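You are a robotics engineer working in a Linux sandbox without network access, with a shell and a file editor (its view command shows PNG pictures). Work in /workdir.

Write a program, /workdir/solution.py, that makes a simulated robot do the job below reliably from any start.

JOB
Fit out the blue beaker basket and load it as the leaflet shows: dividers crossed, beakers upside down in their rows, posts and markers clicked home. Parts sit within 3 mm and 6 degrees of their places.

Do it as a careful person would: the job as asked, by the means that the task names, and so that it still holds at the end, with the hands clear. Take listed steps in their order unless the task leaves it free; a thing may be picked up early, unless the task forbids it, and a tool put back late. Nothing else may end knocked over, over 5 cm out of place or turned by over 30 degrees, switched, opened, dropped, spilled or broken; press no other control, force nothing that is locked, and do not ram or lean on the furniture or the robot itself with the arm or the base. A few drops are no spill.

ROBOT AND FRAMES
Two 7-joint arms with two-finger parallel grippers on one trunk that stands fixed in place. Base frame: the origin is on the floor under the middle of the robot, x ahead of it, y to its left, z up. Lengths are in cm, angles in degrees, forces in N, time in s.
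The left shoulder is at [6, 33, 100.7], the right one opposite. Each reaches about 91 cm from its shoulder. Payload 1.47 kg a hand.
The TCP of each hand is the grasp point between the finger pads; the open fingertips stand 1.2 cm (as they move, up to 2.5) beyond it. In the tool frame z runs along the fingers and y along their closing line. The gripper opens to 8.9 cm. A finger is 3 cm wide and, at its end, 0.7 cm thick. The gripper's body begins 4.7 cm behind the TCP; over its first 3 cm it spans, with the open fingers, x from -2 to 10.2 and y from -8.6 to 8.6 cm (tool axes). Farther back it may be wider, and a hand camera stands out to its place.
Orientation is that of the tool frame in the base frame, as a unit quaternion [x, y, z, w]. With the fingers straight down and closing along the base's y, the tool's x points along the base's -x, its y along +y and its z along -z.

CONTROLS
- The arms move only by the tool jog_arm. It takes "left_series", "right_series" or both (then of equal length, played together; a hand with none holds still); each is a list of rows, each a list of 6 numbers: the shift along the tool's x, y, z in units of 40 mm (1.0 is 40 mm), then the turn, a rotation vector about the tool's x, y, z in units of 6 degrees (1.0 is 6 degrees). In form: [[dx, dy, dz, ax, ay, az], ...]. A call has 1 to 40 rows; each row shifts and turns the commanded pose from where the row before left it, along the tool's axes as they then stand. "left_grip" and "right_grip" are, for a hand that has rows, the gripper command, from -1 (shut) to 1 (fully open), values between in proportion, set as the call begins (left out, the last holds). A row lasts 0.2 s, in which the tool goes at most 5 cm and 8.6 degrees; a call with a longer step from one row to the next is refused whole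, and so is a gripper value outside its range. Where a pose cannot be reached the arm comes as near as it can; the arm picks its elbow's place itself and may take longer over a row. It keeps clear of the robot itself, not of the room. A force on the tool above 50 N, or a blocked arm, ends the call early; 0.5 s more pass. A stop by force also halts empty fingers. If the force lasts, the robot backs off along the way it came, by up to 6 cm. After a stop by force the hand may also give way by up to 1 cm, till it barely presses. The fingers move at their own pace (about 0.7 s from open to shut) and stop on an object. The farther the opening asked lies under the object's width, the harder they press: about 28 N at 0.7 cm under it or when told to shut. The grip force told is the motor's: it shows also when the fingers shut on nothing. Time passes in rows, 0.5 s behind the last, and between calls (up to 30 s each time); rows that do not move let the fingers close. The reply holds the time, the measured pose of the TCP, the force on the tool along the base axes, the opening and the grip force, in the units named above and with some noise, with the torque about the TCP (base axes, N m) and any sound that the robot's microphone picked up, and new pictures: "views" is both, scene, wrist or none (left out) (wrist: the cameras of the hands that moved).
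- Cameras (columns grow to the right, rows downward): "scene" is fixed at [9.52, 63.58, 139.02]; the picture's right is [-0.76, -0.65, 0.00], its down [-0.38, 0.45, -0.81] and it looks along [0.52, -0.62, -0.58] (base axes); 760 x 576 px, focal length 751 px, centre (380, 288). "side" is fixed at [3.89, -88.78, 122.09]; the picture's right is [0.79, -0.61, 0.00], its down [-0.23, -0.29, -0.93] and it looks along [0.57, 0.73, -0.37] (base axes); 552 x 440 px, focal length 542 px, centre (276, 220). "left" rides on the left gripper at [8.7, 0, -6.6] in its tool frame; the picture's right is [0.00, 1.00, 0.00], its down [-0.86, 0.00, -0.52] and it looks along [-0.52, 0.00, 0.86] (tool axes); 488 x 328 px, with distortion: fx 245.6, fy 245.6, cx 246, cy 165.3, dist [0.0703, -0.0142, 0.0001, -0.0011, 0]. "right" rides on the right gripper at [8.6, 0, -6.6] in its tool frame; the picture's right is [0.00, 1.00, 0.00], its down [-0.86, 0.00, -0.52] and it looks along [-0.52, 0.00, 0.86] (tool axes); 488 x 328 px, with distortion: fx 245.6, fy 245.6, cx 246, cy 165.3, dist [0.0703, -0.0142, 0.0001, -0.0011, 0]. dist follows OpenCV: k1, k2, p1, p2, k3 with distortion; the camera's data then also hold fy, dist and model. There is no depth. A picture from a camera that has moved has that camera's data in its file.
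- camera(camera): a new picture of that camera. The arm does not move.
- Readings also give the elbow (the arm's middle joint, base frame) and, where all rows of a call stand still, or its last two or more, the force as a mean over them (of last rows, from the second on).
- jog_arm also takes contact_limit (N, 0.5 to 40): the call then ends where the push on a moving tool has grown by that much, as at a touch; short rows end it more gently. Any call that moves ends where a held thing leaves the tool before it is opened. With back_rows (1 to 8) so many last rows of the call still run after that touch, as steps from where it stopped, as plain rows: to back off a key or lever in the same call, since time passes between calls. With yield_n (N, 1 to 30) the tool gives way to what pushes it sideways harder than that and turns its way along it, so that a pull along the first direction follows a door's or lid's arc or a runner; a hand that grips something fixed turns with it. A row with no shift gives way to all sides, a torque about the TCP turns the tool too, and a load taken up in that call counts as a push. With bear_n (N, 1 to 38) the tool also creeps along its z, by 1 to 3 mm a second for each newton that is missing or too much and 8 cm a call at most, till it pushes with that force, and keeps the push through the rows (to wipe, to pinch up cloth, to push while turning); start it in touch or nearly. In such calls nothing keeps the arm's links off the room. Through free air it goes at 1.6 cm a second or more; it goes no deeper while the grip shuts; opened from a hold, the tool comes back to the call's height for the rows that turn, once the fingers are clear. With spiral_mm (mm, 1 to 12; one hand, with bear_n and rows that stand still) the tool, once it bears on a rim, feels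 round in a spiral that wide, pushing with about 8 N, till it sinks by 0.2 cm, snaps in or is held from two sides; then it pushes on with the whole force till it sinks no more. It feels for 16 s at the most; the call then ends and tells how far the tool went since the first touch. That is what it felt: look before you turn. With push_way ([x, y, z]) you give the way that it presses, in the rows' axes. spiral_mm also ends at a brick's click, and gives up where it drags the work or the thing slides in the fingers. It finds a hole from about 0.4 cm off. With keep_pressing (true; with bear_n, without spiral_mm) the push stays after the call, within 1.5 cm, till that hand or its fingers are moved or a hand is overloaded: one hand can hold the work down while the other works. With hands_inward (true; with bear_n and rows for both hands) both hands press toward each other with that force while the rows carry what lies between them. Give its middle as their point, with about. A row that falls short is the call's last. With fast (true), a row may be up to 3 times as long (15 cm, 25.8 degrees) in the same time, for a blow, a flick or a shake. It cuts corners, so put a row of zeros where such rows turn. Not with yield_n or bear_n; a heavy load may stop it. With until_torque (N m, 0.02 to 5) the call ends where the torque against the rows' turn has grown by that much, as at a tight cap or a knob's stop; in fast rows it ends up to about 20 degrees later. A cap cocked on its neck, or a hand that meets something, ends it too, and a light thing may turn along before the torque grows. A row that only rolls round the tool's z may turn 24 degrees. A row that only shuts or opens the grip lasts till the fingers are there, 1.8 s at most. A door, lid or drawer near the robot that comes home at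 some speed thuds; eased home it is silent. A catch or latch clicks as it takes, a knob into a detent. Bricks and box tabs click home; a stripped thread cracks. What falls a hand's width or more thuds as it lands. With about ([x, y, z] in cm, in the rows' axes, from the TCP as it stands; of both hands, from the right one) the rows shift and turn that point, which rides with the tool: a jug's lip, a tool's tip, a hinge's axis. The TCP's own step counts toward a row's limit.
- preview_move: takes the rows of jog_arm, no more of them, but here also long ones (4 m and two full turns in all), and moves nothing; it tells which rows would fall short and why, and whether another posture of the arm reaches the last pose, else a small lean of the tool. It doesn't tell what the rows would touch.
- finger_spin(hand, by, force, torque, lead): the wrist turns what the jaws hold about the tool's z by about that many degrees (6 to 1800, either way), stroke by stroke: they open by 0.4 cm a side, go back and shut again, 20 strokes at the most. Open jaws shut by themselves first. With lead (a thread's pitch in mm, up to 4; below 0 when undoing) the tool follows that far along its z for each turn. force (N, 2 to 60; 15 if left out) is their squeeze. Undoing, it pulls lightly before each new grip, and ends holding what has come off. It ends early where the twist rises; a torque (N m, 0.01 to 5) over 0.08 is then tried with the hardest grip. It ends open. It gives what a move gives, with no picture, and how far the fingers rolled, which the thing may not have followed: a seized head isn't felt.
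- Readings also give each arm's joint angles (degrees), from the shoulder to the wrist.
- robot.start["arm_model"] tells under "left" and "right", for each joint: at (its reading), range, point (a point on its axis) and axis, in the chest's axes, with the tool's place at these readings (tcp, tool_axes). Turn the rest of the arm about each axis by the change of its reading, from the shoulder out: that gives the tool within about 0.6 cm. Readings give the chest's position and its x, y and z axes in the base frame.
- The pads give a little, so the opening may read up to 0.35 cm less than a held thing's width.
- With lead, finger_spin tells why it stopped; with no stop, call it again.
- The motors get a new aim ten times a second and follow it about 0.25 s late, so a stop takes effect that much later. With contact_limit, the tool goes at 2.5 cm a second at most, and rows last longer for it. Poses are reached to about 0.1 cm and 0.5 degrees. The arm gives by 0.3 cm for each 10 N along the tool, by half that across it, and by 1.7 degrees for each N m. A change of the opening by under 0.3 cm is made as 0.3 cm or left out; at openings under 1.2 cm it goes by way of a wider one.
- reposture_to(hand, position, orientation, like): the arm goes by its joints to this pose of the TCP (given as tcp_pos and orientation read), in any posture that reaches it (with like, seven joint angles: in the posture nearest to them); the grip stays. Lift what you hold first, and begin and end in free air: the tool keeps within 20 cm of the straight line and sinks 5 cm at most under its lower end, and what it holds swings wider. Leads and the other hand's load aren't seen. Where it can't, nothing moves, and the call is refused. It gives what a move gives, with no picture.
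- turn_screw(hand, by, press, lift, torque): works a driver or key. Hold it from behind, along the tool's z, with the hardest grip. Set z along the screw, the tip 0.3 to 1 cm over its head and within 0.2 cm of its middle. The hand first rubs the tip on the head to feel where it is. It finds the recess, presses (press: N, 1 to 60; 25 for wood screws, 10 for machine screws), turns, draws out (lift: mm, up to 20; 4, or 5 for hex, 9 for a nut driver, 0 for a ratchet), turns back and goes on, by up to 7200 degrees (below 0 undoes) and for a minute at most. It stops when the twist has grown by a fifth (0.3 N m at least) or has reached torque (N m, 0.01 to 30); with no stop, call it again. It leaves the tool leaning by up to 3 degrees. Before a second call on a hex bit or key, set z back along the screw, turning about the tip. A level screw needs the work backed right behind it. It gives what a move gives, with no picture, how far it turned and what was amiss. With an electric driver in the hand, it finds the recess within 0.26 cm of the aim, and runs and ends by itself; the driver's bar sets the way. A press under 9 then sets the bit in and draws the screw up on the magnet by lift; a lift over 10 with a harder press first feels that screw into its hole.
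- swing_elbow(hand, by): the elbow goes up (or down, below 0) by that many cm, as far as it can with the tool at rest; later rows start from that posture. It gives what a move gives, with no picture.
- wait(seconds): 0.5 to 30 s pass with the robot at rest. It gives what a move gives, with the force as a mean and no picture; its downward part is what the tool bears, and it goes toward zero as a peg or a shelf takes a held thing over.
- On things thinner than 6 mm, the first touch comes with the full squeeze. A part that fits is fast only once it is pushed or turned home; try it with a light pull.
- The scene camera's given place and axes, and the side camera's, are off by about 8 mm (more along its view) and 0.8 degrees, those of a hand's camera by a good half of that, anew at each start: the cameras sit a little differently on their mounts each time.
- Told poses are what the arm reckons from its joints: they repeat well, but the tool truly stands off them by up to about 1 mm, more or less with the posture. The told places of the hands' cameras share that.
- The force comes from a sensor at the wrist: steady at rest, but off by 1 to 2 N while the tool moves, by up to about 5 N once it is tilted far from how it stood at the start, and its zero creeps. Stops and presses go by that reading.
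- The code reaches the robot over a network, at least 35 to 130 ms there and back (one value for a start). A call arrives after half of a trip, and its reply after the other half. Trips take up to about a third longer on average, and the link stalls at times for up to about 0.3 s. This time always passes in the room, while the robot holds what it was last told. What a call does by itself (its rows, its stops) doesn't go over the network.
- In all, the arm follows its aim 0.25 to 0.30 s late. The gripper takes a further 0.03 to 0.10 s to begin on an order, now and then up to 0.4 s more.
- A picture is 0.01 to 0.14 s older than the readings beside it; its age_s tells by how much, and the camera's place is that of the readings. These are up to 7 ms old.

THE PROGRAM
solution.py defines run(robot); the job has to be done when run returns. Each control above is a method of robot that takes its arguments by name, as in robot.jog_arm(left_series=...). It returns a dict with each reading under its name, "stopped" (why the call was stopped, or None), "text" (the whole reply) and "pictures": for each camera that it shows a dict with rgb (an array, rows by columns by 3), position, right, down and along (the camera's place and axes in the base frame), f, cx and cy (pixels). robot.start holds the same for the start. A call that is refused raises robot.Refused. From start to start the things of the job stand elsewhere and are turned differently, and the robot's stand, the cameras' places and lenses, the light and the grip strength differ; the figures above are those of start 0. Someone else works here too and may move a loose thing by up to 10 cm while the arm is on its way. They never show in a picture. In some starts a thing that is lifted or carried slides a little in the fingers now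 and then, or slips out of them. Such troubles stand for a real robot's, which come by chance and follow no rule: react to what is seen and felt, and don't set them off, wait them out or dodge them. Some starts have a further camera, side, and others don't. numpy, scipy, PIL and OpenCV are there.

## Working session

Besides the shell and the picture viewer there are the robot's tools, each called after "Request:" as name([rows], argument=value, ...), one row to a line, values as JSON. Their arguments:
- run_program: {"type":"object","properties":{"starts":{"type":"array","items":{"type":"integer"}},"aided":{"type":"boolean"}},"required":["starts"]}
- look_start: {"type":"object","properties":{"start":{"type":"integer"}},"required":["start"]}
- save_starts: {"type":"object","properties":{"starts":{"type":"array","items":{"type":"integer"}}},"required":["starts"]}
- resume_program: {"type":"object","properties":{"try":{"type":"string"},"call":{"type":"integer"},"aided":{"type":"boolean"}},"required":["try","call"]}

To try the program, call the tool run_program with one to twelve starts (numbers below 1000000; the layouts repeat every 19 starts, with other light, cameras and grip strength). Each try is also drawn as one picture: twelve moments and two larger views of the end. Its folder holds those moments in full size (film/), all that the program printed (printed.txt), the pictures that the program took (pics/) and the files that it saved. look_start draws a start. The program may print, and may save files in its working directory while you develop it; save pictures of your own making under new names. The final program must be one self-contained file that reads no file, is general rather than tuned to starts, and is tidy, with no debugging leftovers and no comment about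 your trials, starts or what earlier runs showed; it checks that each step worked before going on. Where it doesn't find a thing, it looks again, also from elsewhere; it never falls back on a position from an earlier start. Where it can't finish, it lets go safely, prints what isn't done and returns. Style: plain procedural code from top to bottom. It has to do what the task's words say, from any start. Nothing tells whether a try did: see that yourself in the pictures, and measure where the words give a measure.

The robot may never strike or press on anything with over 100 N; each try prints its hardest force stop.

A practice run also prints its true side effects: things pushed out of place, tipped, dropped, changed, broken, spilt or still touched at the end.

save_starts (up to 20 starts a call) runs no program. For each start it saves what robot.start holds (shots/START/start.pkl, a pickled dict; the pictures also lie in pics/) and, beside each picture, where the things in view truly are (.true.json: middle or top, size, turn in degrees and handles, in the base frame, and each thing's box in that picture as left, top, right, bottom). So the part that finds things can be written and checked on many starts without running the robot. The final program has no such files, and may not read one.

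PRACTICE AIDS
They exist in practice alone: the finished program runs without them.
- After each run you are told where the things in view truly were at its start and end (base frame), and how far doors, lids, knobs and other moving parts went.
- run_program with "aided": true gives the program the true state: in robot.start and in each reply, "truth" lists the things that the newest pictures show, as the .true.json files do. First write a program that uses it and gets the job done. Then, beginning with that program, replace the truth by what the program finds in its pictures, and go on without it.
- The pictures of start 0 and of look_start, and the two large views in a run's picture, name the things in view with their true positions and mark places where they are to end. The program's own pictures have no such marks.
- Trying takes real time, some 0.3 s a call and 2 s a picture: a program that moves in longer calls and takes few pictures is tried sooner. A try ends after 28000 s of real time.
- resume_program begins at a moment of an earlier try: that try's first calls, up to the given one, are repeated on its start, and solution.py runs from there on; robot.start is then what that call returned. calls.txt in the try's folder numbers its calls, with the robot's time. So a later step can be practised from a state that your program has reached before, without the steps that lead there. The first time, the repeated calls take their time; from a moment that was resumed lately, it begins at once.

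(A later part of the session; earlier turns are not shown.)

View /workdir/v/a.png

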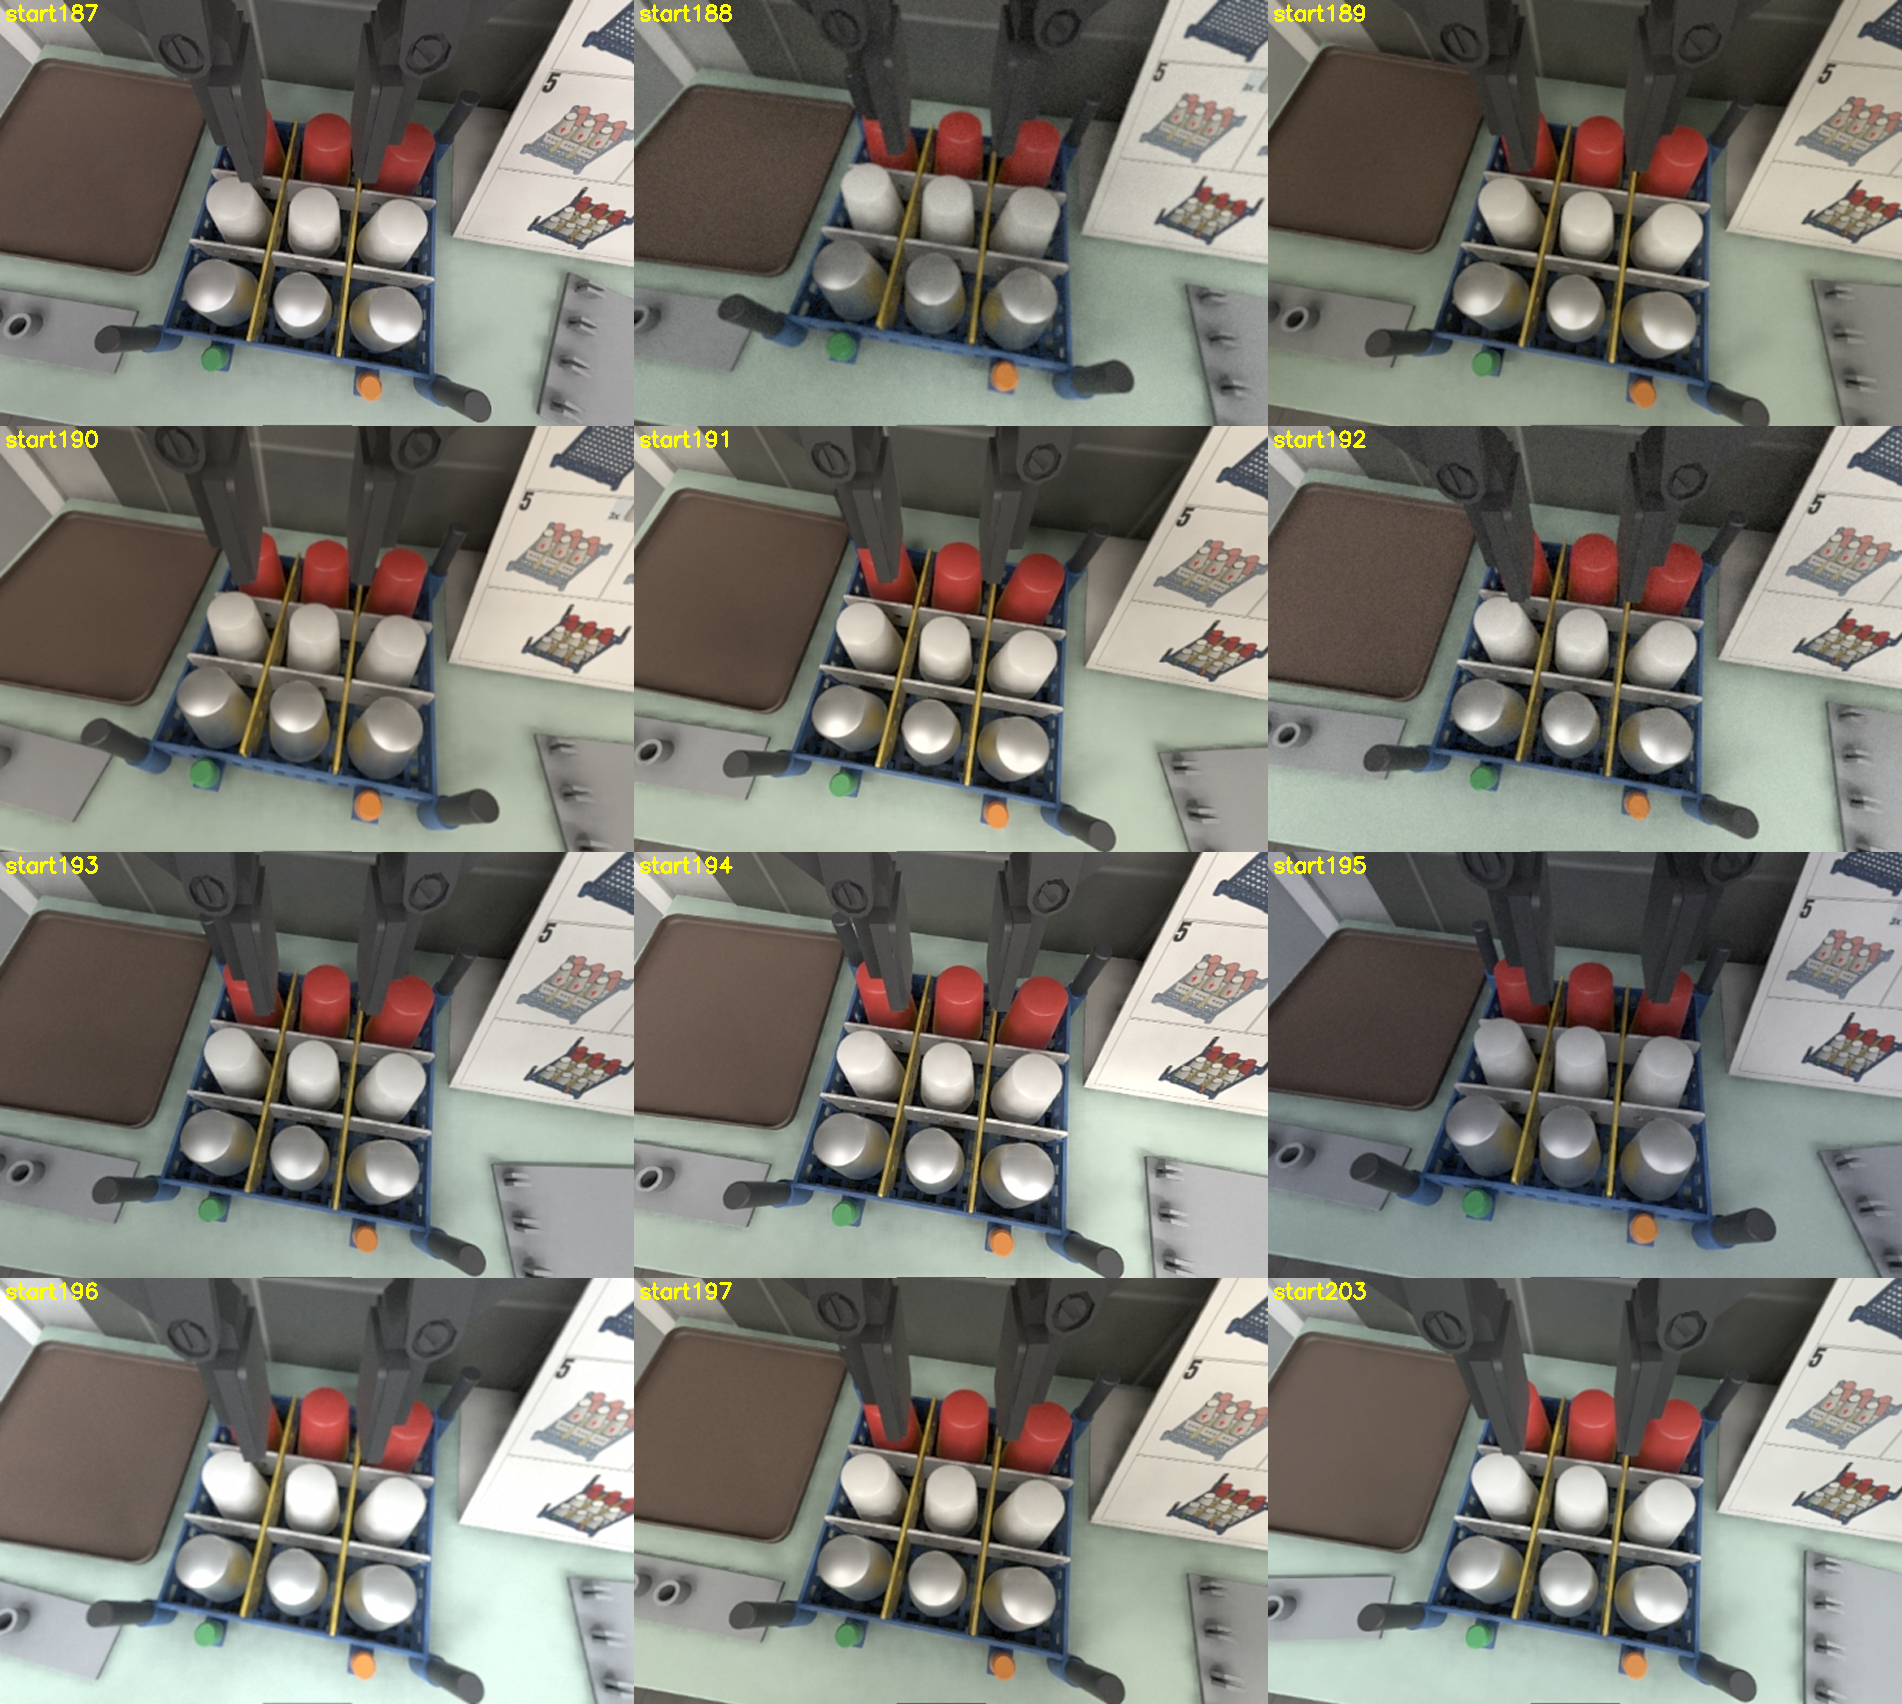

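View /workdir/v/c.png

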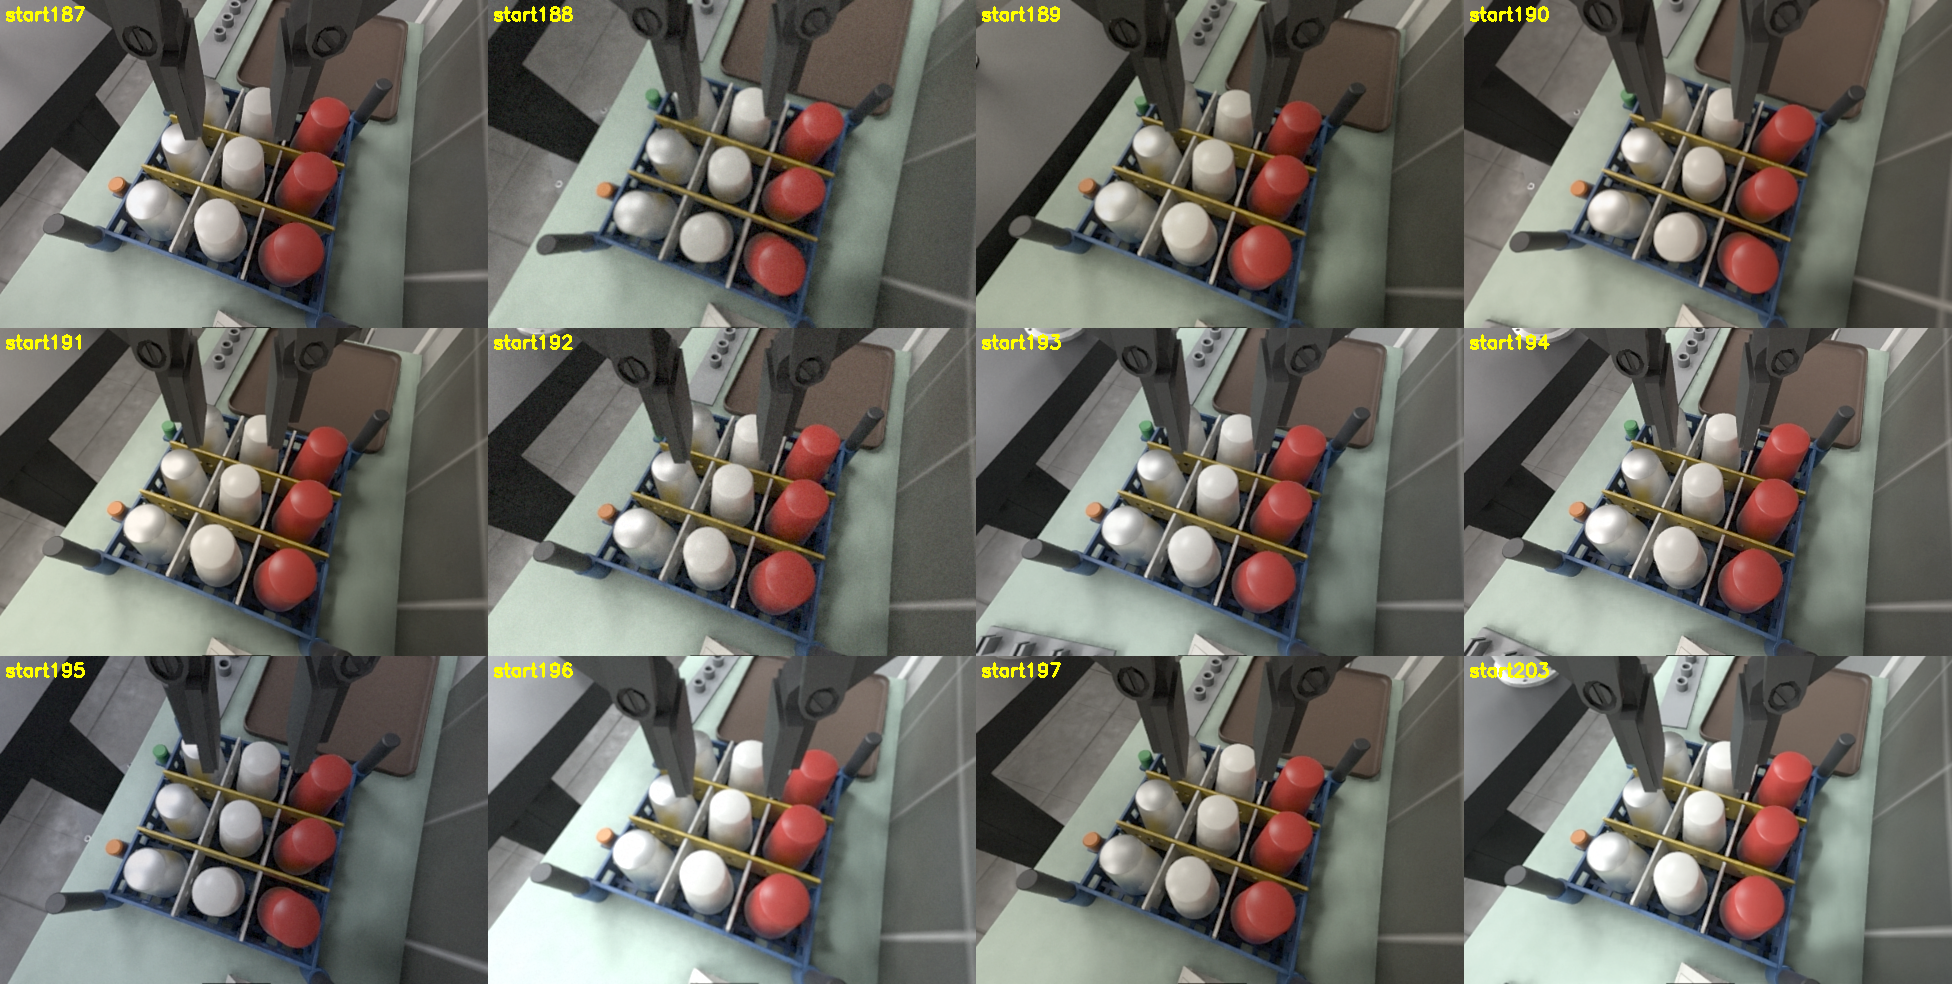

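Request:
run_program(starts=[198,199,200,201,202,204,205,206,207,208,209,210])

```text
start 198: the program ran to its end; ended at 764 s after 515 calls; force stops 0; side effects: none; picture: runs/047_start198/film.png
truly, at the start (base frame, cm): beaker basket middle [51.8, 5.0, 76.2], turned -90.0 degrees; yellow divider middle [49.0, -23.8, 77.3], turned -88.0 degrees; white divider middle [45.0, -23.9, 77.3], turned -88.0 degrees; yellow divider middle [41.0, -24.0, 77.3], turned -88.0 degrees; white divider middle [37.0, -24.1, 77.3], turned -88.0 degrees; red beaker middle [57.8, 34.4, 79.2], turned 90.0 degrees; red beaker middle [48.6, 42.9, 79.2], turned 90.0 degrees; red beaker middle [67.0, 25.9, 79.2], turned 90.0 degrees; white beaker middle [48.6, 25.9, 78.7], turned 90.0 degrees; white beaker middle [67.0, 42.9, 78.7], turned 90.0 degrees; white beaker middle [57.8, 42.9, 78.7], turned 90.0 degrees; steel beaker middle [67.0, 34.4, 78.2], turned 90.0 degrees; steel beaker middle [57.8, 25.9, 78.2], turned 90.0 degrees; steel beaker middle [48.6, 34.4, 78.2], turned 90.0 degrees; stacking post middle [37.7, 44.9, 79.1], turned 88.0 degrees; stacking post middle [37.5, 40.7, 79.1], turned 88.0 degrees
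truly, at the end (base frame, cm): beaker basket middle [52.1, 4.9, 76.2], turned -90.0 degrees; yellow divider middle [52.4, 0.9, 77.2], turned 0.0 degrees; white divider middle [56.4, 4.9, 77.2], turned -90.0 degrees; yellow divider middle [52.5, 9.0, 77.2], turned 0.0 degrees; white divider middle [48.4, 4.9, 77.2], turned -90.0 degrees; red beaker middle [60.3, -3.1, 79.3], turned 50.0 degrees; red beaker middle [60.3, 4.9, 79.3], turned 49.0 degrees; red beaker middle [60.4, 13.0, 79.3], turned 80.0 degrees; white beaker middle [52.3, -3.1, 78.8], turned 60.0 degrees; white beaker middle [52.3, 13.1, 78.8], turned 60.0 degrees; white beaker middle [52.3, 5.0, 78.8], turned 49.0 degrees; steel beaker middle [44.4, 13.0, 78.3], turned 59.0 degrees; steel beaker middle [44.3, -3.0, 78.3], turned 50.0 degrees; steel beaker middle [44.3, 5.0, 78.3], turned 50.0 degrees; stacking post middle [65.5, -8.2, 80.5], turned 68.0 degrees; stacking post middle [39.3, 18.1, 80.5], turned 48.0 degrees
The basket is fitted out and loaded.

start 199: the program ran to its end; ended at 974 s after 606 calls; force stops 0; side effects: none; picture: runs/047_start199/film.png
truly, at the start (base frame, cm): beaker basket middle [51.8, 10.0, 76.2], turned -90.0 degrees; yellow divider middle [48.0, -23.9, 77.3], turned -105.0 degrees; white divider middle [44.1, -22.9, 77.3], turned -105.0 degrees; yellow divider middle [40.3, -21.9, 77.3], turned -105.0 degrees; white divider middle [36.4, -20.8, 77.3], turned -105.0 degrees; red beaker middle [57.6, 39.5, 79.2], turned 90.0 degrees; red beaker middle [48.4, 48.0, 79.2], turned 90.0 degrees; red beaker middle [66.8, 31.0, 79.2], turned 90.0 degrees; white beaker middle [48.4, 31.0, 78.7], turned 90.0 degrees; white beaker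 middle [66.8, 48.0, 78.7], turned 90.0 degrees; white beaker middle [57.6, 48.0, 78.7], turned 90.0 degrees; steel beaker middle [66.8, 39.5, 78.2], turned 90.0 degrees; steel beaker middle [57.6, 31.0, 78.2], turned 90.0 degrees; steel beaker middle [48.4, 39.5, 78.2], turned 90.0 degrees; stacking post middle [37.7, 49.5, 79.1], turned 90.0 degrees; stacking post middle [37.7, 45.3, 79.1], turned 90.0 degrees
truly, at the end (base frame, cm): beaker basket middle [51.9, 9.9, 76.2], turned -90.0 degrees; yellow divider middle [52.2, 5.9, 77.2], turned 0.0 degrees; white divider middle [48.2, 9.9, 77.2], turned -90.0 degrees; yellow divider middle [52.2, 13.9, 77.2], turned 0.0 degrees; white divider middle [56.2, 9.9, 77.2], turned -90.0 degrees; red beaker middle [60.3, 1.9, 79.3], turned 50.0 degrees; red beaker middle [60.2, 10.0, 79.3], turned 50.0 degrees; red beaker middle [60.3, 18.1, 79.3], turned 81.0 degrees; white beaker middle [52.2, 1.8, 78.8], turned 61.0 degrees; white beaker middle [52.2, 18.0, 78.8], turned 61.0 degrees; white beaker middle [52.2, 10.0, 78.8], turned 49.0 degrees; steel beaker middle [44.2, 17.9, 78.3], turned 60.0 degrees; steel beaker middle [44.2, 1.8, 78.3], turned 50.0 degrees; steel beaker middle [44.1, 9.8, 78.3], turned 51.0 degrees; stacking post middle [65.4, -3.2, 80.5], turned 60.0 degrees; stacking post middle [39.0, 23.0, 80.5], turned 51.0 degrees
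green marker: laid down
The basket is fitted out and loaded.

start 200: the program ran to its end; ended at 851 s after 532 calls; force stops 0; side effects: none; picture: runs/047_start200/film.png
truly, at the start (base frame, cm): beaker basket middle [61.8, 10.0, 76.2], turned -90.0 degrees; yellow divider middle [57.3, -19.5, 77.3], turned -82.0 degrees; white divider middle [53.3, -20.0, 77.3], turned -82.0 degrees; yellow divider middle [49.3, -20.6, 77.3], turned -82.0 degrees; white divider middle [45.4, -21.2, 77.3], turned -82.0 degrees; red beaker middle [67.6, 39.5, 79.2], turned 90.0 degrees; red beaker middle [58.4, 48.0, 79.2], turned 90.0 degrees; red beaker middle [76.8, 31.0, 79.2], turned 90.0 degrees; white beaker middle [58.4, 31.0, 78.7], turned 90.0 degrees; white beaker middle [76.8, 48.0, 78.7], turned 90.0 degrees; white beaker middle [67.6, 48.0, 78.7], turned 90.0 degrees; steel beaker middle [76.8, 39.5, 78.2], turned 90.0 degrees; steel beaker middle [67.6, 31.0, 78.2], turned 90.0 degrees; steel beaker middle [58.4, 39.5, 78.2], turned 90.0 degrees; stacking post middle [48.4, 50.2, 79.1], turned 89.0 degrees; stacking post middle [48.3, 46.0, 79.1], turned 89.0 degrees
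truly, at the end (base frame, cm): beaker basket middle [61.7, 9.8, 76.2], turned -90.0 degrees; yellow divider middle [62.0, 5.8, 77.2], turned 0.0 degrees; white divider middle [66.0, 9.8, 77.2], turned -90.0 degrees; yellow divider middle [62.1, 13.8, 77.2], turned 0.0 degrees; white divider middle [58.0, 9.8, 77.2], turned -90.0 degrees; red beaker middle [70.0, 9.8, 79.3], turned 60.0 degrees; red beaker middle [69.9, 18.0, 79.3], turned 58.0 degrees; red beaker middle [70.1, 1.9, 79.3], turned 71.0 degrees; white beaker middle [62.0, 1.9, 78.8], turned 60.0 degrees; white beaker middle [62.0, 17.8, 78.8], turned 60.0 degrees; white beaker middle [61.9, 9.8, 78.8], turned 50.0 degrees; steel beaker middle [53.9, 18.0, 78.3], turned 69.0 degrees; steel beaker middle [53.9, 1.8, 78.3], turned 60.0 degrees; steel beaker middle [54.0, 9.8, 78.3], turned 59.0 degrees; stacking post middle [75.2, -3.3, 80.5], turned 31.0 degrees; stacking post middle [48.9, 23.0, 80.5], turned 59.0 degrees
The basket is fitted out and loaded.

start 201: the program ran to its end; ended at 1457 s after 822 calls; force stops 0; side effects: none; picture: runs/047_start201/film.png
truly, at the start (base frame, cm): beaker basket middle [66.8, 0.0, 76.2], turned -90.0 degrees; yellow divider middle [63.4, -37.9, 77.3], turned -98.0 degrees; white divider middle [59.4, -37.4, 77.3], turned -98.0 degrees; yellow divider middle [55.5, -36.8, 77.3], turned -98.0 degrees; white divider middle [51.5, -36.2, 77.3], turned -98.0 degrees; red beaker middle [73.1, 28.5, 79.2], turned 90.0 degrees; red beaker middle [64.0, 37.0, 79.2], turned 90.0 degrees; red beaker middle [82.3, 20.0, 79.2], turned 90.0 degrees; white beaker middle [63.9, 20.0, 78.7], turned 90.0 degrees; white beaker middle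 [82.4, 37.0, 78.7], turned 90.0 degrees; white beaker middle [73.2, 37.0, 78.7], turned 90.0 degrees; steel beaker middle [82.3, 28.5, 78.2], turned 90.0 degrees; steel beaker middle [73.1, 20.0, 78.2], turned 90.0 degrees; steel beaker middle [63.9, 28.5, 78.2], turned 90.0 degrees; stacking post middle [52.7, 39.5, 79.1], turned 90.0 degrees; stacking post middle [52.7, 35.3, 79.1], turned 90.0 degrees
truly, at the end (base frame, cm): beaker basket middle [67.4, 0.0, 76.2], turned -90.0 degrees; yellow divider middle [67.7, -4.1, 77.2], turned 0.0 degrees; white divider middle [71.7, -0.1, 77.2], turned -90.0 degrees; yellow divider middle [67.7, 3.9, 77.2], turned 0.0 degrees; white divider middle [63.7, 0.0, 77.2], turned -90.0 degrees; red beaker middle [75.7, -0.2, 79.3], turned 70.0 degrees; red beaker middle [75.8, 8.0, 79.3], turned 69.0 degrees; red beaker middle [75.7, -8.0, 79.3], turned 69.0 degrees; white beaker middle [67.7, -8.2, 78.8], turned 69.0 degrees; white beaker middle [67.7, 7.9, 78.8], turned 69.0 degrees; white beaker middle [67.7, -0.1, 78.8], turned 59.0 degrees; steel beaker middle [59.7, 8.0, 78.3], turned 69.0 degrees; steel beaker middle [59.6, -8.1, 78.3], turned 60.0 degrees; steel beaker middle [59.6, 0.0, 78.3], turned 60.0 degrees; stacking post middle [80.7, -13.3, 80.5], turned 41.0 degrees; stacking post middle [54.7, 13.2, 80.5], turned 60.0 degrees
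post: laid down
post: laid down
post: laid down
post: laid down
The basket is fitted out and loaded.

start 202: the program ran to its end; ended at 953 s after 607 calls; force stops 0; side effects: none; picture: runs/047_start202/film.png
truly, at the start (base frame, cm): beaker basket middle [61.8, -5.0, 76.2], turned -90.0 degrees; yellow divider middle [58.4, -36.8, 77.3], turned -74.0 degrees; white divider middle [54.5, -37.9, 77.3], turned -74.0 degrees; yellow divider middle [50.7, -39.1, 77.3], turned -74.0 degrees; white divider middle [46.8, -40.2, 77.3], turned -74.0 degrees; red beaker middle [67.6, 24.5, 79.2], turned 90.0 degrees; red beaker middle [58.4, 33.0, 79.2], turned 90.0 degrees; red beaker middle [76.8, 16.0, 79.2], turned 90.0 degrees; white beaker middle [58.4, 16.0, 78.7], turned 90.0 degrees; white beaker middle [76.8, 33.0, 78.7], turned 90.0 degrees; white beaker middle [67.6, 33.0, 78.7], turned 90.0 degrees; steel beaker middle [76.8, 24.5, 78.2], turned 90.0 degrees; steel beaker middle [67.6, 16.0, 78.2], turned 90.0 degrees; steel beaker middle [58.4, 24.5, 78.2], turned 90.0 degrees; stacking post middle [47.7, 34.4, 79.1], turned 94.0 degrees; stacking post middle [48.0, 30.2, 79.1], turned 94.0 degrees
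truly, at the end (base frame, cm): beaker basket middle [61.5, -5.1, 76.2], turned -89.0 degrees; yellow divider middle [61.9, -9.1, 77.2], turned 1.0 degrees; white divider middle [65.8, -5.1, 77.2], turned -89.0 degrees; yellow divider middle [61.8, -1.1, 77.2], turned 1.0 degrees; white divider middle [57.8, -5.2, 77.2], turned -89.0 degrees; red beaker middle [70.0, -13.0, 79.3], turned 67.0 degrees; red beaker middle [69.7, -4.9, 79.3], turned 60.0 degrees; red beaker middle [69.7, 3.1, 79.3], turned 82.0 degrees; white beaker middle [62.0, -13.1, 78.8], turned 60.0 degrees; white beaker middle [61.7, 2.8, 78.8], turned 60.0 degrees; white beaker middle [61.9, -5.1, 78.8], turned 51.0 degrees; steel beaker middle [53.7, -5.1, 78.3], turned 60.0 degrees; steel beaker middle [53.7, 2.8, 78.3], turned 94.0 degrees; steel beaker middle [53.9, -13.2, 78.3], turned 60.0 degrees; stacking post middle [48.5, 7.8, 80.5], turned 64.0 degrees; stacking post middle [48.8, -18.5, 80.5], turned 36.0 degrees
steel beaker: lost
The basket is fitted out and loaded.

start 204: the program ran to its end; ended at 857 s after 546 calls; force stops 0; side effects: none; picture: runs/047_start204/film.png
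truly, at the start (base frame, cm): beaker basket middle [56.8, 0.0, 76.2], turned -90.0 degrees; yellow divider middle [52.0, -35.1, 77.3], turned -79.0 degrees; white divider middle [48.1, -35.9, 77.3], turned -79.0 degrees; yellow divider middle [44.2, -36.6, 77.3], turned -79.0 degrees; white divider middle [40.2, -37.3, 77.3], turned -79.0 degrees; red beaker middle [61.8, 29.2, 79.2], turned 89.0 degrees; red beaker middle [52.8, 37.9, 79.2], turned 89.0 degrees; red beaker middle [70.8, 20.5, 79.2], turned 89.0 degrees; white beaker middle [52.4, 20.9, 78.7], turned 89.0 degrees; white beaker middle [71.2, 37.5, 78.7], turned 89.0 degrees; white beaker middle [62.0, 37.7, 78.7], turned 89.0 degrees; steel beaker middle [71.0, 29.0, 78.2], turned 89.0 degrees; steel beaker middle [61.6, 20.7, 78.2], turned 89.0 degrees; steel beaker middle [52.6, 29.4, 78.2], turned 89.0 degrees; stacking post middle [42.7, 39.5, 79.1], turned 90.0 degrees; stacking post middle [42.7, 35.3, 79.1], turned 90.0 degrees
truly, at the end (base frame, cm): beaker basket middle [56.8, -0.6, 76.2], turned -90.0 degrees; yellow divider middle [57.1, -4.7, 77.2], turned 0.0 degrees; white divider middle [53.2, -0.7, 77.2], turned -90.0 degrees; yellow divider middle [57.1, 3.4, 77.2], turned 1.0 degrees; white divider middle [61.2, -0.6, 77.2], turned -90.0 degrees; red beaker middle [65.2, -0.6, 79.3], turned 59.0 degrees; red beaker middle [65.0, 7.4, 79.3], turned 59.0 degrees; red beaker middle [65.2, -8.5, 79.3], turned 70.0 degrees; white beaker middle [57.2, -8.7, 78.8], turned 60.0 degrees; white beaker middle [57.0, 7.5, 78.8], turned 60.0 degrees; white beaker middle [57.1, -0.6, 78.8], turned 49.0 degrees; steel beaker middle [49.0, 7.4, 78.3], turned 59.0 degrees; steel beaker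 middle [49.2, -8.8, 78.3], turned 59.0 degrees; steel beaker middle [49.1, -0.8, 78.3], turned 60.0 degrees; stacking post middle [70.4, -13.7, 80.5], turned 51.0 degrees; stacking post middle [43.9, 12.4, 80.5], turned 61.0 degrees
The basket is fitted out and loaded.

start 205: the program ran to its end; ended at 776 s after 528 calls; force stops 0; side effects: none; picture: runs/047_start205/film.png
truly, at the start (base frame, cm): beaker basket middle [51.8, 5.0, 76.2], turned -90.0 degrees; yellow divider middle [48.6, -30.5, 77.3], turned -105.0 degrees; white divider middle [44.7, -29.5, 77.3], turned -105.0 degrees; yellow divider middle [40.8, -28.5, 77.3], turned -105.0 degrees; white divider middle [37.0, -27.4, 77.3], turned -105.0 degrees; red beaker middle [57.9, 34.3, 79.2], turned 88.0 degrees; red beaker middle [48.9, 43.0, 79.2], turned 88.0 degrees; red beaker middle [66.9, 25.5, 79.2], turned 88.0 degrees; white beaker middle [48.5, 26.0, 78.7], turned 88.0 degrees; white beaker middle [67.3, 42.5, 78.7], turned 88.0 degrees; white beaker middle [58.1, 42.8, 78.7], turned 88.0 degrees; steel beaker middle [67.1, 34.0, 78.2], turned 88.0 degrees; steel beaker middle [57.7, 25.8, 78.2], turned 88.0 degrees; steel beaker middle [48.7, 34.5, 78.2], turned 88.0 degrees; stacking post middle [37.4, 44.7, 79.1], turned 89.0 degrees; stacking post middle [37.4, 40.5, 79.1], turned 89.0 degrees
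truly, at the end (base frame, cm): beaker basket middle [51.8, 4.8, 76.2], turned -89.0 degrees; yellow divider middle [52.1, 0.8, 77.2], turned 1.0 degrees; white divider middle [48.1, 4.8, 77.2], turned -89.0 degrees; yellow divider middle [52.1, 8.8, 77.2], turned 1.0 degrees; white divider middle [56.1, 4.9, 77.2], turned -89.0 degrees; red beaker middle [60.2, -3.1, 79.3], turned 49.0 degrees; red beaker middle [60.1, 4.9, 79.3], turned 49.0 degrees; red beaker middle [59.9, 12.9, 79.3], turned 79.0 degrees; white beaker middle [52.2, -3.3, 78.8], turned 59.0 degrees; white beaker middle [52.0, 12.9, 78.8], turned 59.0 degrees; white beaker middle [52.1, 4.8, 78.8], turned 49.0 degrees; steel beaker middle [43.9, 12.7, 78.3], turned 59.0 degrees; steel beaker middle [44.3, -3.4, 78.3], turned 49.0 degrees; steel beaker middle [44.0, 4.8, 78.3], turned 48.0 degrees; stacking post middle [65.4, -8.2, 80.5], turned 71.0 degrees; stacking post middle [38.8, 17.8, 80.5], turned 51.0 degrees
The basket is fitted out and loaded.

start 206: the program ran to its end; ended at 908 s after 587 calls; force stops 0; side effects: none; picture: runs/047_start206/film.png
truly, at the start (base frame, cm): beaker basket middle [51.8, -10.0, 76.2], turned -90.0 degrees; yellow divider middle [48.6, -47.1, 77.3], turned -107.0 degrees; white divider middle [44.8, -46.0, 77.3], turned -107.0 degrees; yellow divider middle [41.0, -44.8, 77.3], turned -107.0 degrees; white divider middle [37.2, -43.6, 77.3], turned -107.0 degrees; red beaker middle [57.6, 19.5, 79.2], turned 90.0 degrees; red beaker middle [48.4, 28.0, 79.2], turned 90.0 degrees; red beaker middle [66.8, 11.0, 79.2], turned 90.0 degrees; white beaker middle [48.4, 11.0, 78.7], turned 90.0 degrees; white beaker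 middle [66.8, 28.0, 78.7], turned 90.0 degrees; white beaker middle [57.6, 28.0, 78.7], turned 90.0 degrees; steel beaker middle [66.8, 19.5, 78.2], turned 90.0 degrees; steel beaker middle [57.6, 11.0, 78.2], turned 90.0 degrees; steel beaker middle [48.4, 19.5, 78.2], turned 90.0 degrees; stacking post middle [37.7, 29.5, 79.1], turned 90.0 degrees; stacking post middle [37.7, 25.3, 79.1], turned 90.0 degrees
truly, at the end (base frame, cm): beaker basket middle [51.7, -9.8, 76.2], turned -90.0 degrees; yellow divider middle [52.0, -5.8, 77.2], turned 0.0 degrees; white divider middle [48.1, -9.8, 77.2], turned -90.0 degrees; yellow divider middle [52.0, -13.8, 77.2], turned 0.0 degrees; white divider middle [56.1, -9.8, 77.2], turned -90.0 degrees; red beaker middle [60.2, -9.8, 79.3], turned 70.0 degrees; red beaker middle [60.1, -1.7, 79.3], turned 59.0 degrees; red beaker middle [60.0, -17.8, 79.3], turned 71.0 degrees; white beaker middle [52.0, -17.9, 78.8], turned 50.0 degrees; white beaker middle [52.2, -1.8, 78.8], turned 60.0 degrees; white beaker middle [52.1, -9.7, 78.8], turned 50.0 degrees; steel beaker middle [44.0, -1.8, 78.3], turned 51.0 degrees; steel beaker middle [43.8, -17.7, 78.3], turned 70.0 degrees; steel beaker middle [44.0, -9.7, 78.3], turned 70.0 degrees; stacking post middle [38.9, 3.4, 80.5], turned 50.0 degrees; stacking post middle [38.8, -22.9, 80.5], turned 40.0 degrees
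steel beaker: the fingers didn't close on it alone
The basket is fitted out and loaded.

start 207: the program ran to its end; ended at 1034 s after 622 calls; force stops 0; side effects: none; picture: runs/047_start207/film.png
truly, at the start (base frame, cm): beaker basket middle [61.8, -5.0, 76.2], turned -90.0 degrees; yellow divider middle [59.2, -40.9, 77.3], turned -90.0 degrees; white divider middle [55.2, -40.9, 77.3], turned -90.0 degrees; yellow divider middle [51.2, -40.9, 77.3], turned -90.0 degrees; white divider middle [47.2, -40.9, 77.3], turned -90.0 degrees; red beaker middle [66.6, 23.8, 79.2], turned 92.0 degrees; red beaker middle [57.1, 32.0, 79.2], turned 92.0 degrees; red beaker middle [76.0, 15.7, 79.2], turned 92.0 degrees; white beaker middle [57.7, 15.0, 78.7], turned 92.0 degrees; white beaker middle [75.5, 32.7, 78.7], turned 92.0 degrees; white beaker middle [66.3, 32.3, 78.7], turned 92.0 degrees; steel beaker middle [75.8, 24.2, 78.2], turned 92.0 degrees; steel beaker middle [66.9, 15.4, 78.2], turned 92.0 degrees; steel beaker middle [57.4, 23.5, 78.2], turned 92.0 degrees; stacking post middle [47.7, 34.5, 79.1], turned 90.0 degrees; stacking post middle [47.7, 30.3, 79.1], turned 90.0 degrees
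truly, at the end (base frame, cm): beaker basket middle [61.4, -5.0, 76.2], turned -90.0 degrees; yellow divider middle [61.8, -9.0, 77.2], turned 0.0 degrees; white divider middle [65.8, -5.0, 77.2], turned -90.0 degrees; yellow divider middle [61.7, -1.0, 77.2], turned 0.0 degrees; white divider middle [57.8, -5.0, 77.2], turned -90.0 degrees; red beaker middle [69.8, -4.9, 79.3], turned 72.0 degrees; red beaker middle [69.8, 3.1, 79.3], turned 62.0 degrees; red beaker middle [70.0, -13.0, 79.3], turned 73.0 degrees; white beaker middle [61.9, -13.0, 78.8], turned 72.0 degrees; white beaker middle [61.8, 3.1, 78.8], turned 62.0 degrees; white beaker middle [61.8, -5.0, 78.8], turned 62.0 degrees; steel beaker middle [53.6, 3.1, 78.3], turned 72.0 degrees; steel beaker middle [53.8, -13.1, 78.3], turned 63.0 degrees; steel beaker middle [53.7, -4.9, 78.3], turned 57.0 degrees; stacking post middle [48.6, 8.1, 80.5], turned 54.0 degrees; stacking post middle [48.6, -18.2, 80.5], turned 45.0 degrees
post: lost
The basket is fitted out and loaded.

start 208: the program ran to its end; ended at 896 s after 578 calls; force stops 0; side effects: none; picture: runs/047_start208/film.png
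truly, at the start (base frame, cm): beaker basket middle [40.8, -4.2, 76.2], turned -90.0 degrees; yellow divider middle [40.8, -39.5, 77.3], turned -84.0 degrees; white divider middle [36.8, -39.9, 77.3], turned -84.0 degrees; yellow divider middle [32.8, -40.3, 77.3], turned -84.0 degrees; white divider middle [28.8, -40.7, 77.3], turned -84.0 degrees; red beaker middle [49.5, 24.4, 79.2], turned 90.0 degrees; red beaker middle [40.3, 32.9, 79.2], turned 90.0 degrees; red beaker middle [58.7, 15.9, 79.2], turned 90.0 degrees; white beaker middle [40.3, 15.9, 78.7], turned 90.0 degrees; white beaker middle [58.7, 32.9, 78.7], turned 90.0 degrees; white beaker middle [49.5, 32.9, 78.7], turned 90.0 degrees; steel beaker middle [58.7, 24.4, 78.2], turned 90.0 degrees; steel beaker middle [49.5, 15.9, 78.2], turned 90.0 degrees; steel beaker middle [40.3, 24.4, 78.2], turned 90.0 degrees; stacking post middle [27.7, 34.5, 79.1], turned 90.0 degrees; stacking post middle [27.7, 30.3, 79.1], turned 90.0 degrees
truly, at the end (base frame, cm): beaker basket middle [41.0, -4.4, 76.2], turned -90.0 degrees; yellow divider middle [41.2, -8.4, 77.2], turned 0.0 degrees; white divider middle [45.3, -4.4, 77.2], turned -90.0 degrees; yellow divider middle [41.3, -0.4, 77.2], turned 0.0 degrees; white divider middle [37.3, -4.4, 77.2], turned -90.0 degrees; red beaker middle [49.4, -12.4, 79.3], turned 50.0 degrees; red beaker middle [49.3, -4.3, 79.3], turned 49.0 degrees; red beaker middle [49.2, 3.6, 79.3], turned 90.0 degrees; white beaker middle [41.2, -12.5, 78.8], turned 60.0 degrees; white beaker middle [41.3, 3.6, 78.8], turned -19.0 degrees; white beaker middle [41.3, -4.5, 78.8], turned 40.0 degrees; steel beaker middle [33.2, 3.5, 78.3], turned 50.0 degrees; steel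 beaker middle [33.2, -12.4, 78.3], turned 80.0 degrees; steel beaker middle [33.3, -4.5, 78.3], turned 47.0 degrees; stacking post middle [54.4, -17.6, 80.5], turned 110.0 degrees; stacking post middle [28.1, 8.7, 80.5], turned 50.0 degrees
The basket is fitted out and loaded.

start 209: the program ran to its end; ended at 914 s after 574 calls; force stops 0; side effects: none; picture: runs/047_start209/film.png
truly, at the start (base frame, cm): beaker basket middle [61.8, -5.0, 76.2], turned -90.0 degrees; yellow divider middle [57.8, -38.5, 77.3], turned -85.0 degrees; white divider middle [53.9, -38.9, 77.3], turned -85.0 degrees; yellow divider middle [49.9, -39.2, 77.3], turned -85.0 degrees; white divider middle [45.9, -39.6, 77.3], turned -85.0 degrees; red beaker middle [66.9, 24.0, 79.2], turned 90.0 degrees; red beaker middle [57.7, 32.5, 79.2], turned 90.0 degrees; red beaker middle [76.0, 15.4, 79.2], turned 90.0 degrees; white beaker middle [57.6, 15.5, 78.7], turned 90.0 degrees; white beaker middle [76.1, 32.4, 78.7], turned 90.0 degrees; white beaker middle [66.9, 32.5, 78.7], turned 90.0 degrees; steel beaker middle [76.1, 23.9, 78.2], turned 90.0 degrees; steel beaker middle [66.8, 15.5, 78.2], turned 90.0 degrees; steel beaker middle [57.7, 24.0, 78.2], turned 90.0 degrees; stacking post middle [47.5, 35.2, 79.1], turned 85.0 degrees; stacking post middle [47.1, 31.0, 79.1], turned 85.0 degrees
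truly, at the end (base frame, cm): beaker basket middle [62.1, -4.8, 76.2], turned -90.0 degrees; yellow divider middle [62.4, -8.8, 77.2], turned 0.0 degrees; white divider middle [66.4, -4.8, 77.2], turned -90.0 degrees; yellow divider middle [62.3, -0.9, 77.2], turned 0.0 degrees; white divider middle [58.4, -4.9, 77.2], turned -90.0 degrees; red beaker middle [70.5, -4.8, 79.3], turned 70.0 degrees; red beaker middle [70.4, 3.2, 79.3], turned 59.0 degrees; red beaker middle [70.5, -12.9, 79.3], turned 70.0 degrees; white beaker middle [62.4, -12.8, 78.8], turned 70.0 degrees; white beaker middle [62.4, 3.3, 78.8], turned 59.0 degrees; white beaker middle [62.4, -5.0, 78.8], turned 59.0 degrees; steel beaker middle [54.2, 3.2, 78.3], turned 95.0 degrees; steel beaker middle [54.4, -12.9, 78.3], turned 74.0 degrees; steel beaker middle [54.3, -4.9, 78.3], turned 58.0 degrees; stacking post middle [49.2, 8.3, 80.5], turned 57.0 degrees; stacking post middle [49.3, -18.0, 80.5], turned 36.0 degrees
steel beaker: lost
The basket is fitted out and loaded.

start 210: the program ran to its end; ended at 917 s after 589 calls; force stops 0; side effects: none; picture: runs/047_start210/film.png
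truly, at the start (base frame, cm): beaker basket middle [56.8, 0.0, 76.2], turned -90.0 degrees; yellow divider middle [52.8, -33.5, 77.3], turned -75.0 degrees; white divider middle [48.9, -34.5, 77.3], turned -75.0 degrees; yellow divider middle [45.1, -35.5, 77.3], turned -75.0 degrees; white divider middle [41.2, -36.6, 77.3], turned -75.0 degrees; red beaker middle [61.6, 28.9, 79.2], turned 88.0 degrees; red beaker middle [52.6, 37.6, 79.2], turned 88.0 degrees; red beaker middle [70.5, 20.1, 79.2], turned 88.0 degrees; white beaker middle [52.1, 20.6, 78.7], turned 88.0 degrees; white beaker middle [71.0, 37.1, 78.7], turned 88.0 degrees; white beaker middle [61.8, 37.4, 78.7], turned 88.0 degrees; steel beaker middle [70.8, 28.6, 78.2], turned 88.0 degrees; steel beaker middle [61.3, 20.4, 78.2], turned 88.0 degrees; steel beaker middle [52.4, 29.1, 78.2], turned 88.0 degrees; stacking post middle [42.7, 39.5, 79.1], turned 90.0 degrees; stacking post middle [42.7, 35.3, 79.1], turned 90.0 degrees
truly, at the end (base frame, cm): beaker basket middle [57.0, -0.1, 76.2], turned -90.0 degrees; yellow divider middle [57.4, -4.1, 77.2], turned 0.0 degrees; white divider middle [53.4, -0.1, 77.2], turned -90.0 degrees; yellow divider middle [57.4, 3.9, 77.2], turned 0.0 degrees; white divider middle [61.4, -0.1, 77.2], turned -90.0 degrees; red beaker middle [65.5, -0.1, 79.3], turned 67.0 degrees; red beaker middle [65.4, 7.9, 79.3], turned 58.0 degrees; red beaker middle [65.3, -8.2, 79.3], turned 69.0 degrees; white beaker middle [57.4, -8.1, 78.8], turned 69.0 degrees; white beaker middle [57.2, 7.9, 78.8], turned 58.0 degrees; white beaker middle [57.4, -0.1, 78.8], turned 48.0 degrees; steel beaker middle [49.3, 8.0, 78.3], turned 59.0 degrees; steel beaker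 middle [49.2, -8.1, 78.3], turned 63.0 degrees; steel beaker middle [49.3, 0.0, 78.3], turned 59.0 degrees; stacking post middle [44.2, 13.1, 80.5], turned 51.0 degrees; stacking post middle [44.2, -13.2, 80.5], turned 30.0 degrees
red beaker: lost
The basket is fitted out and loaded.
```

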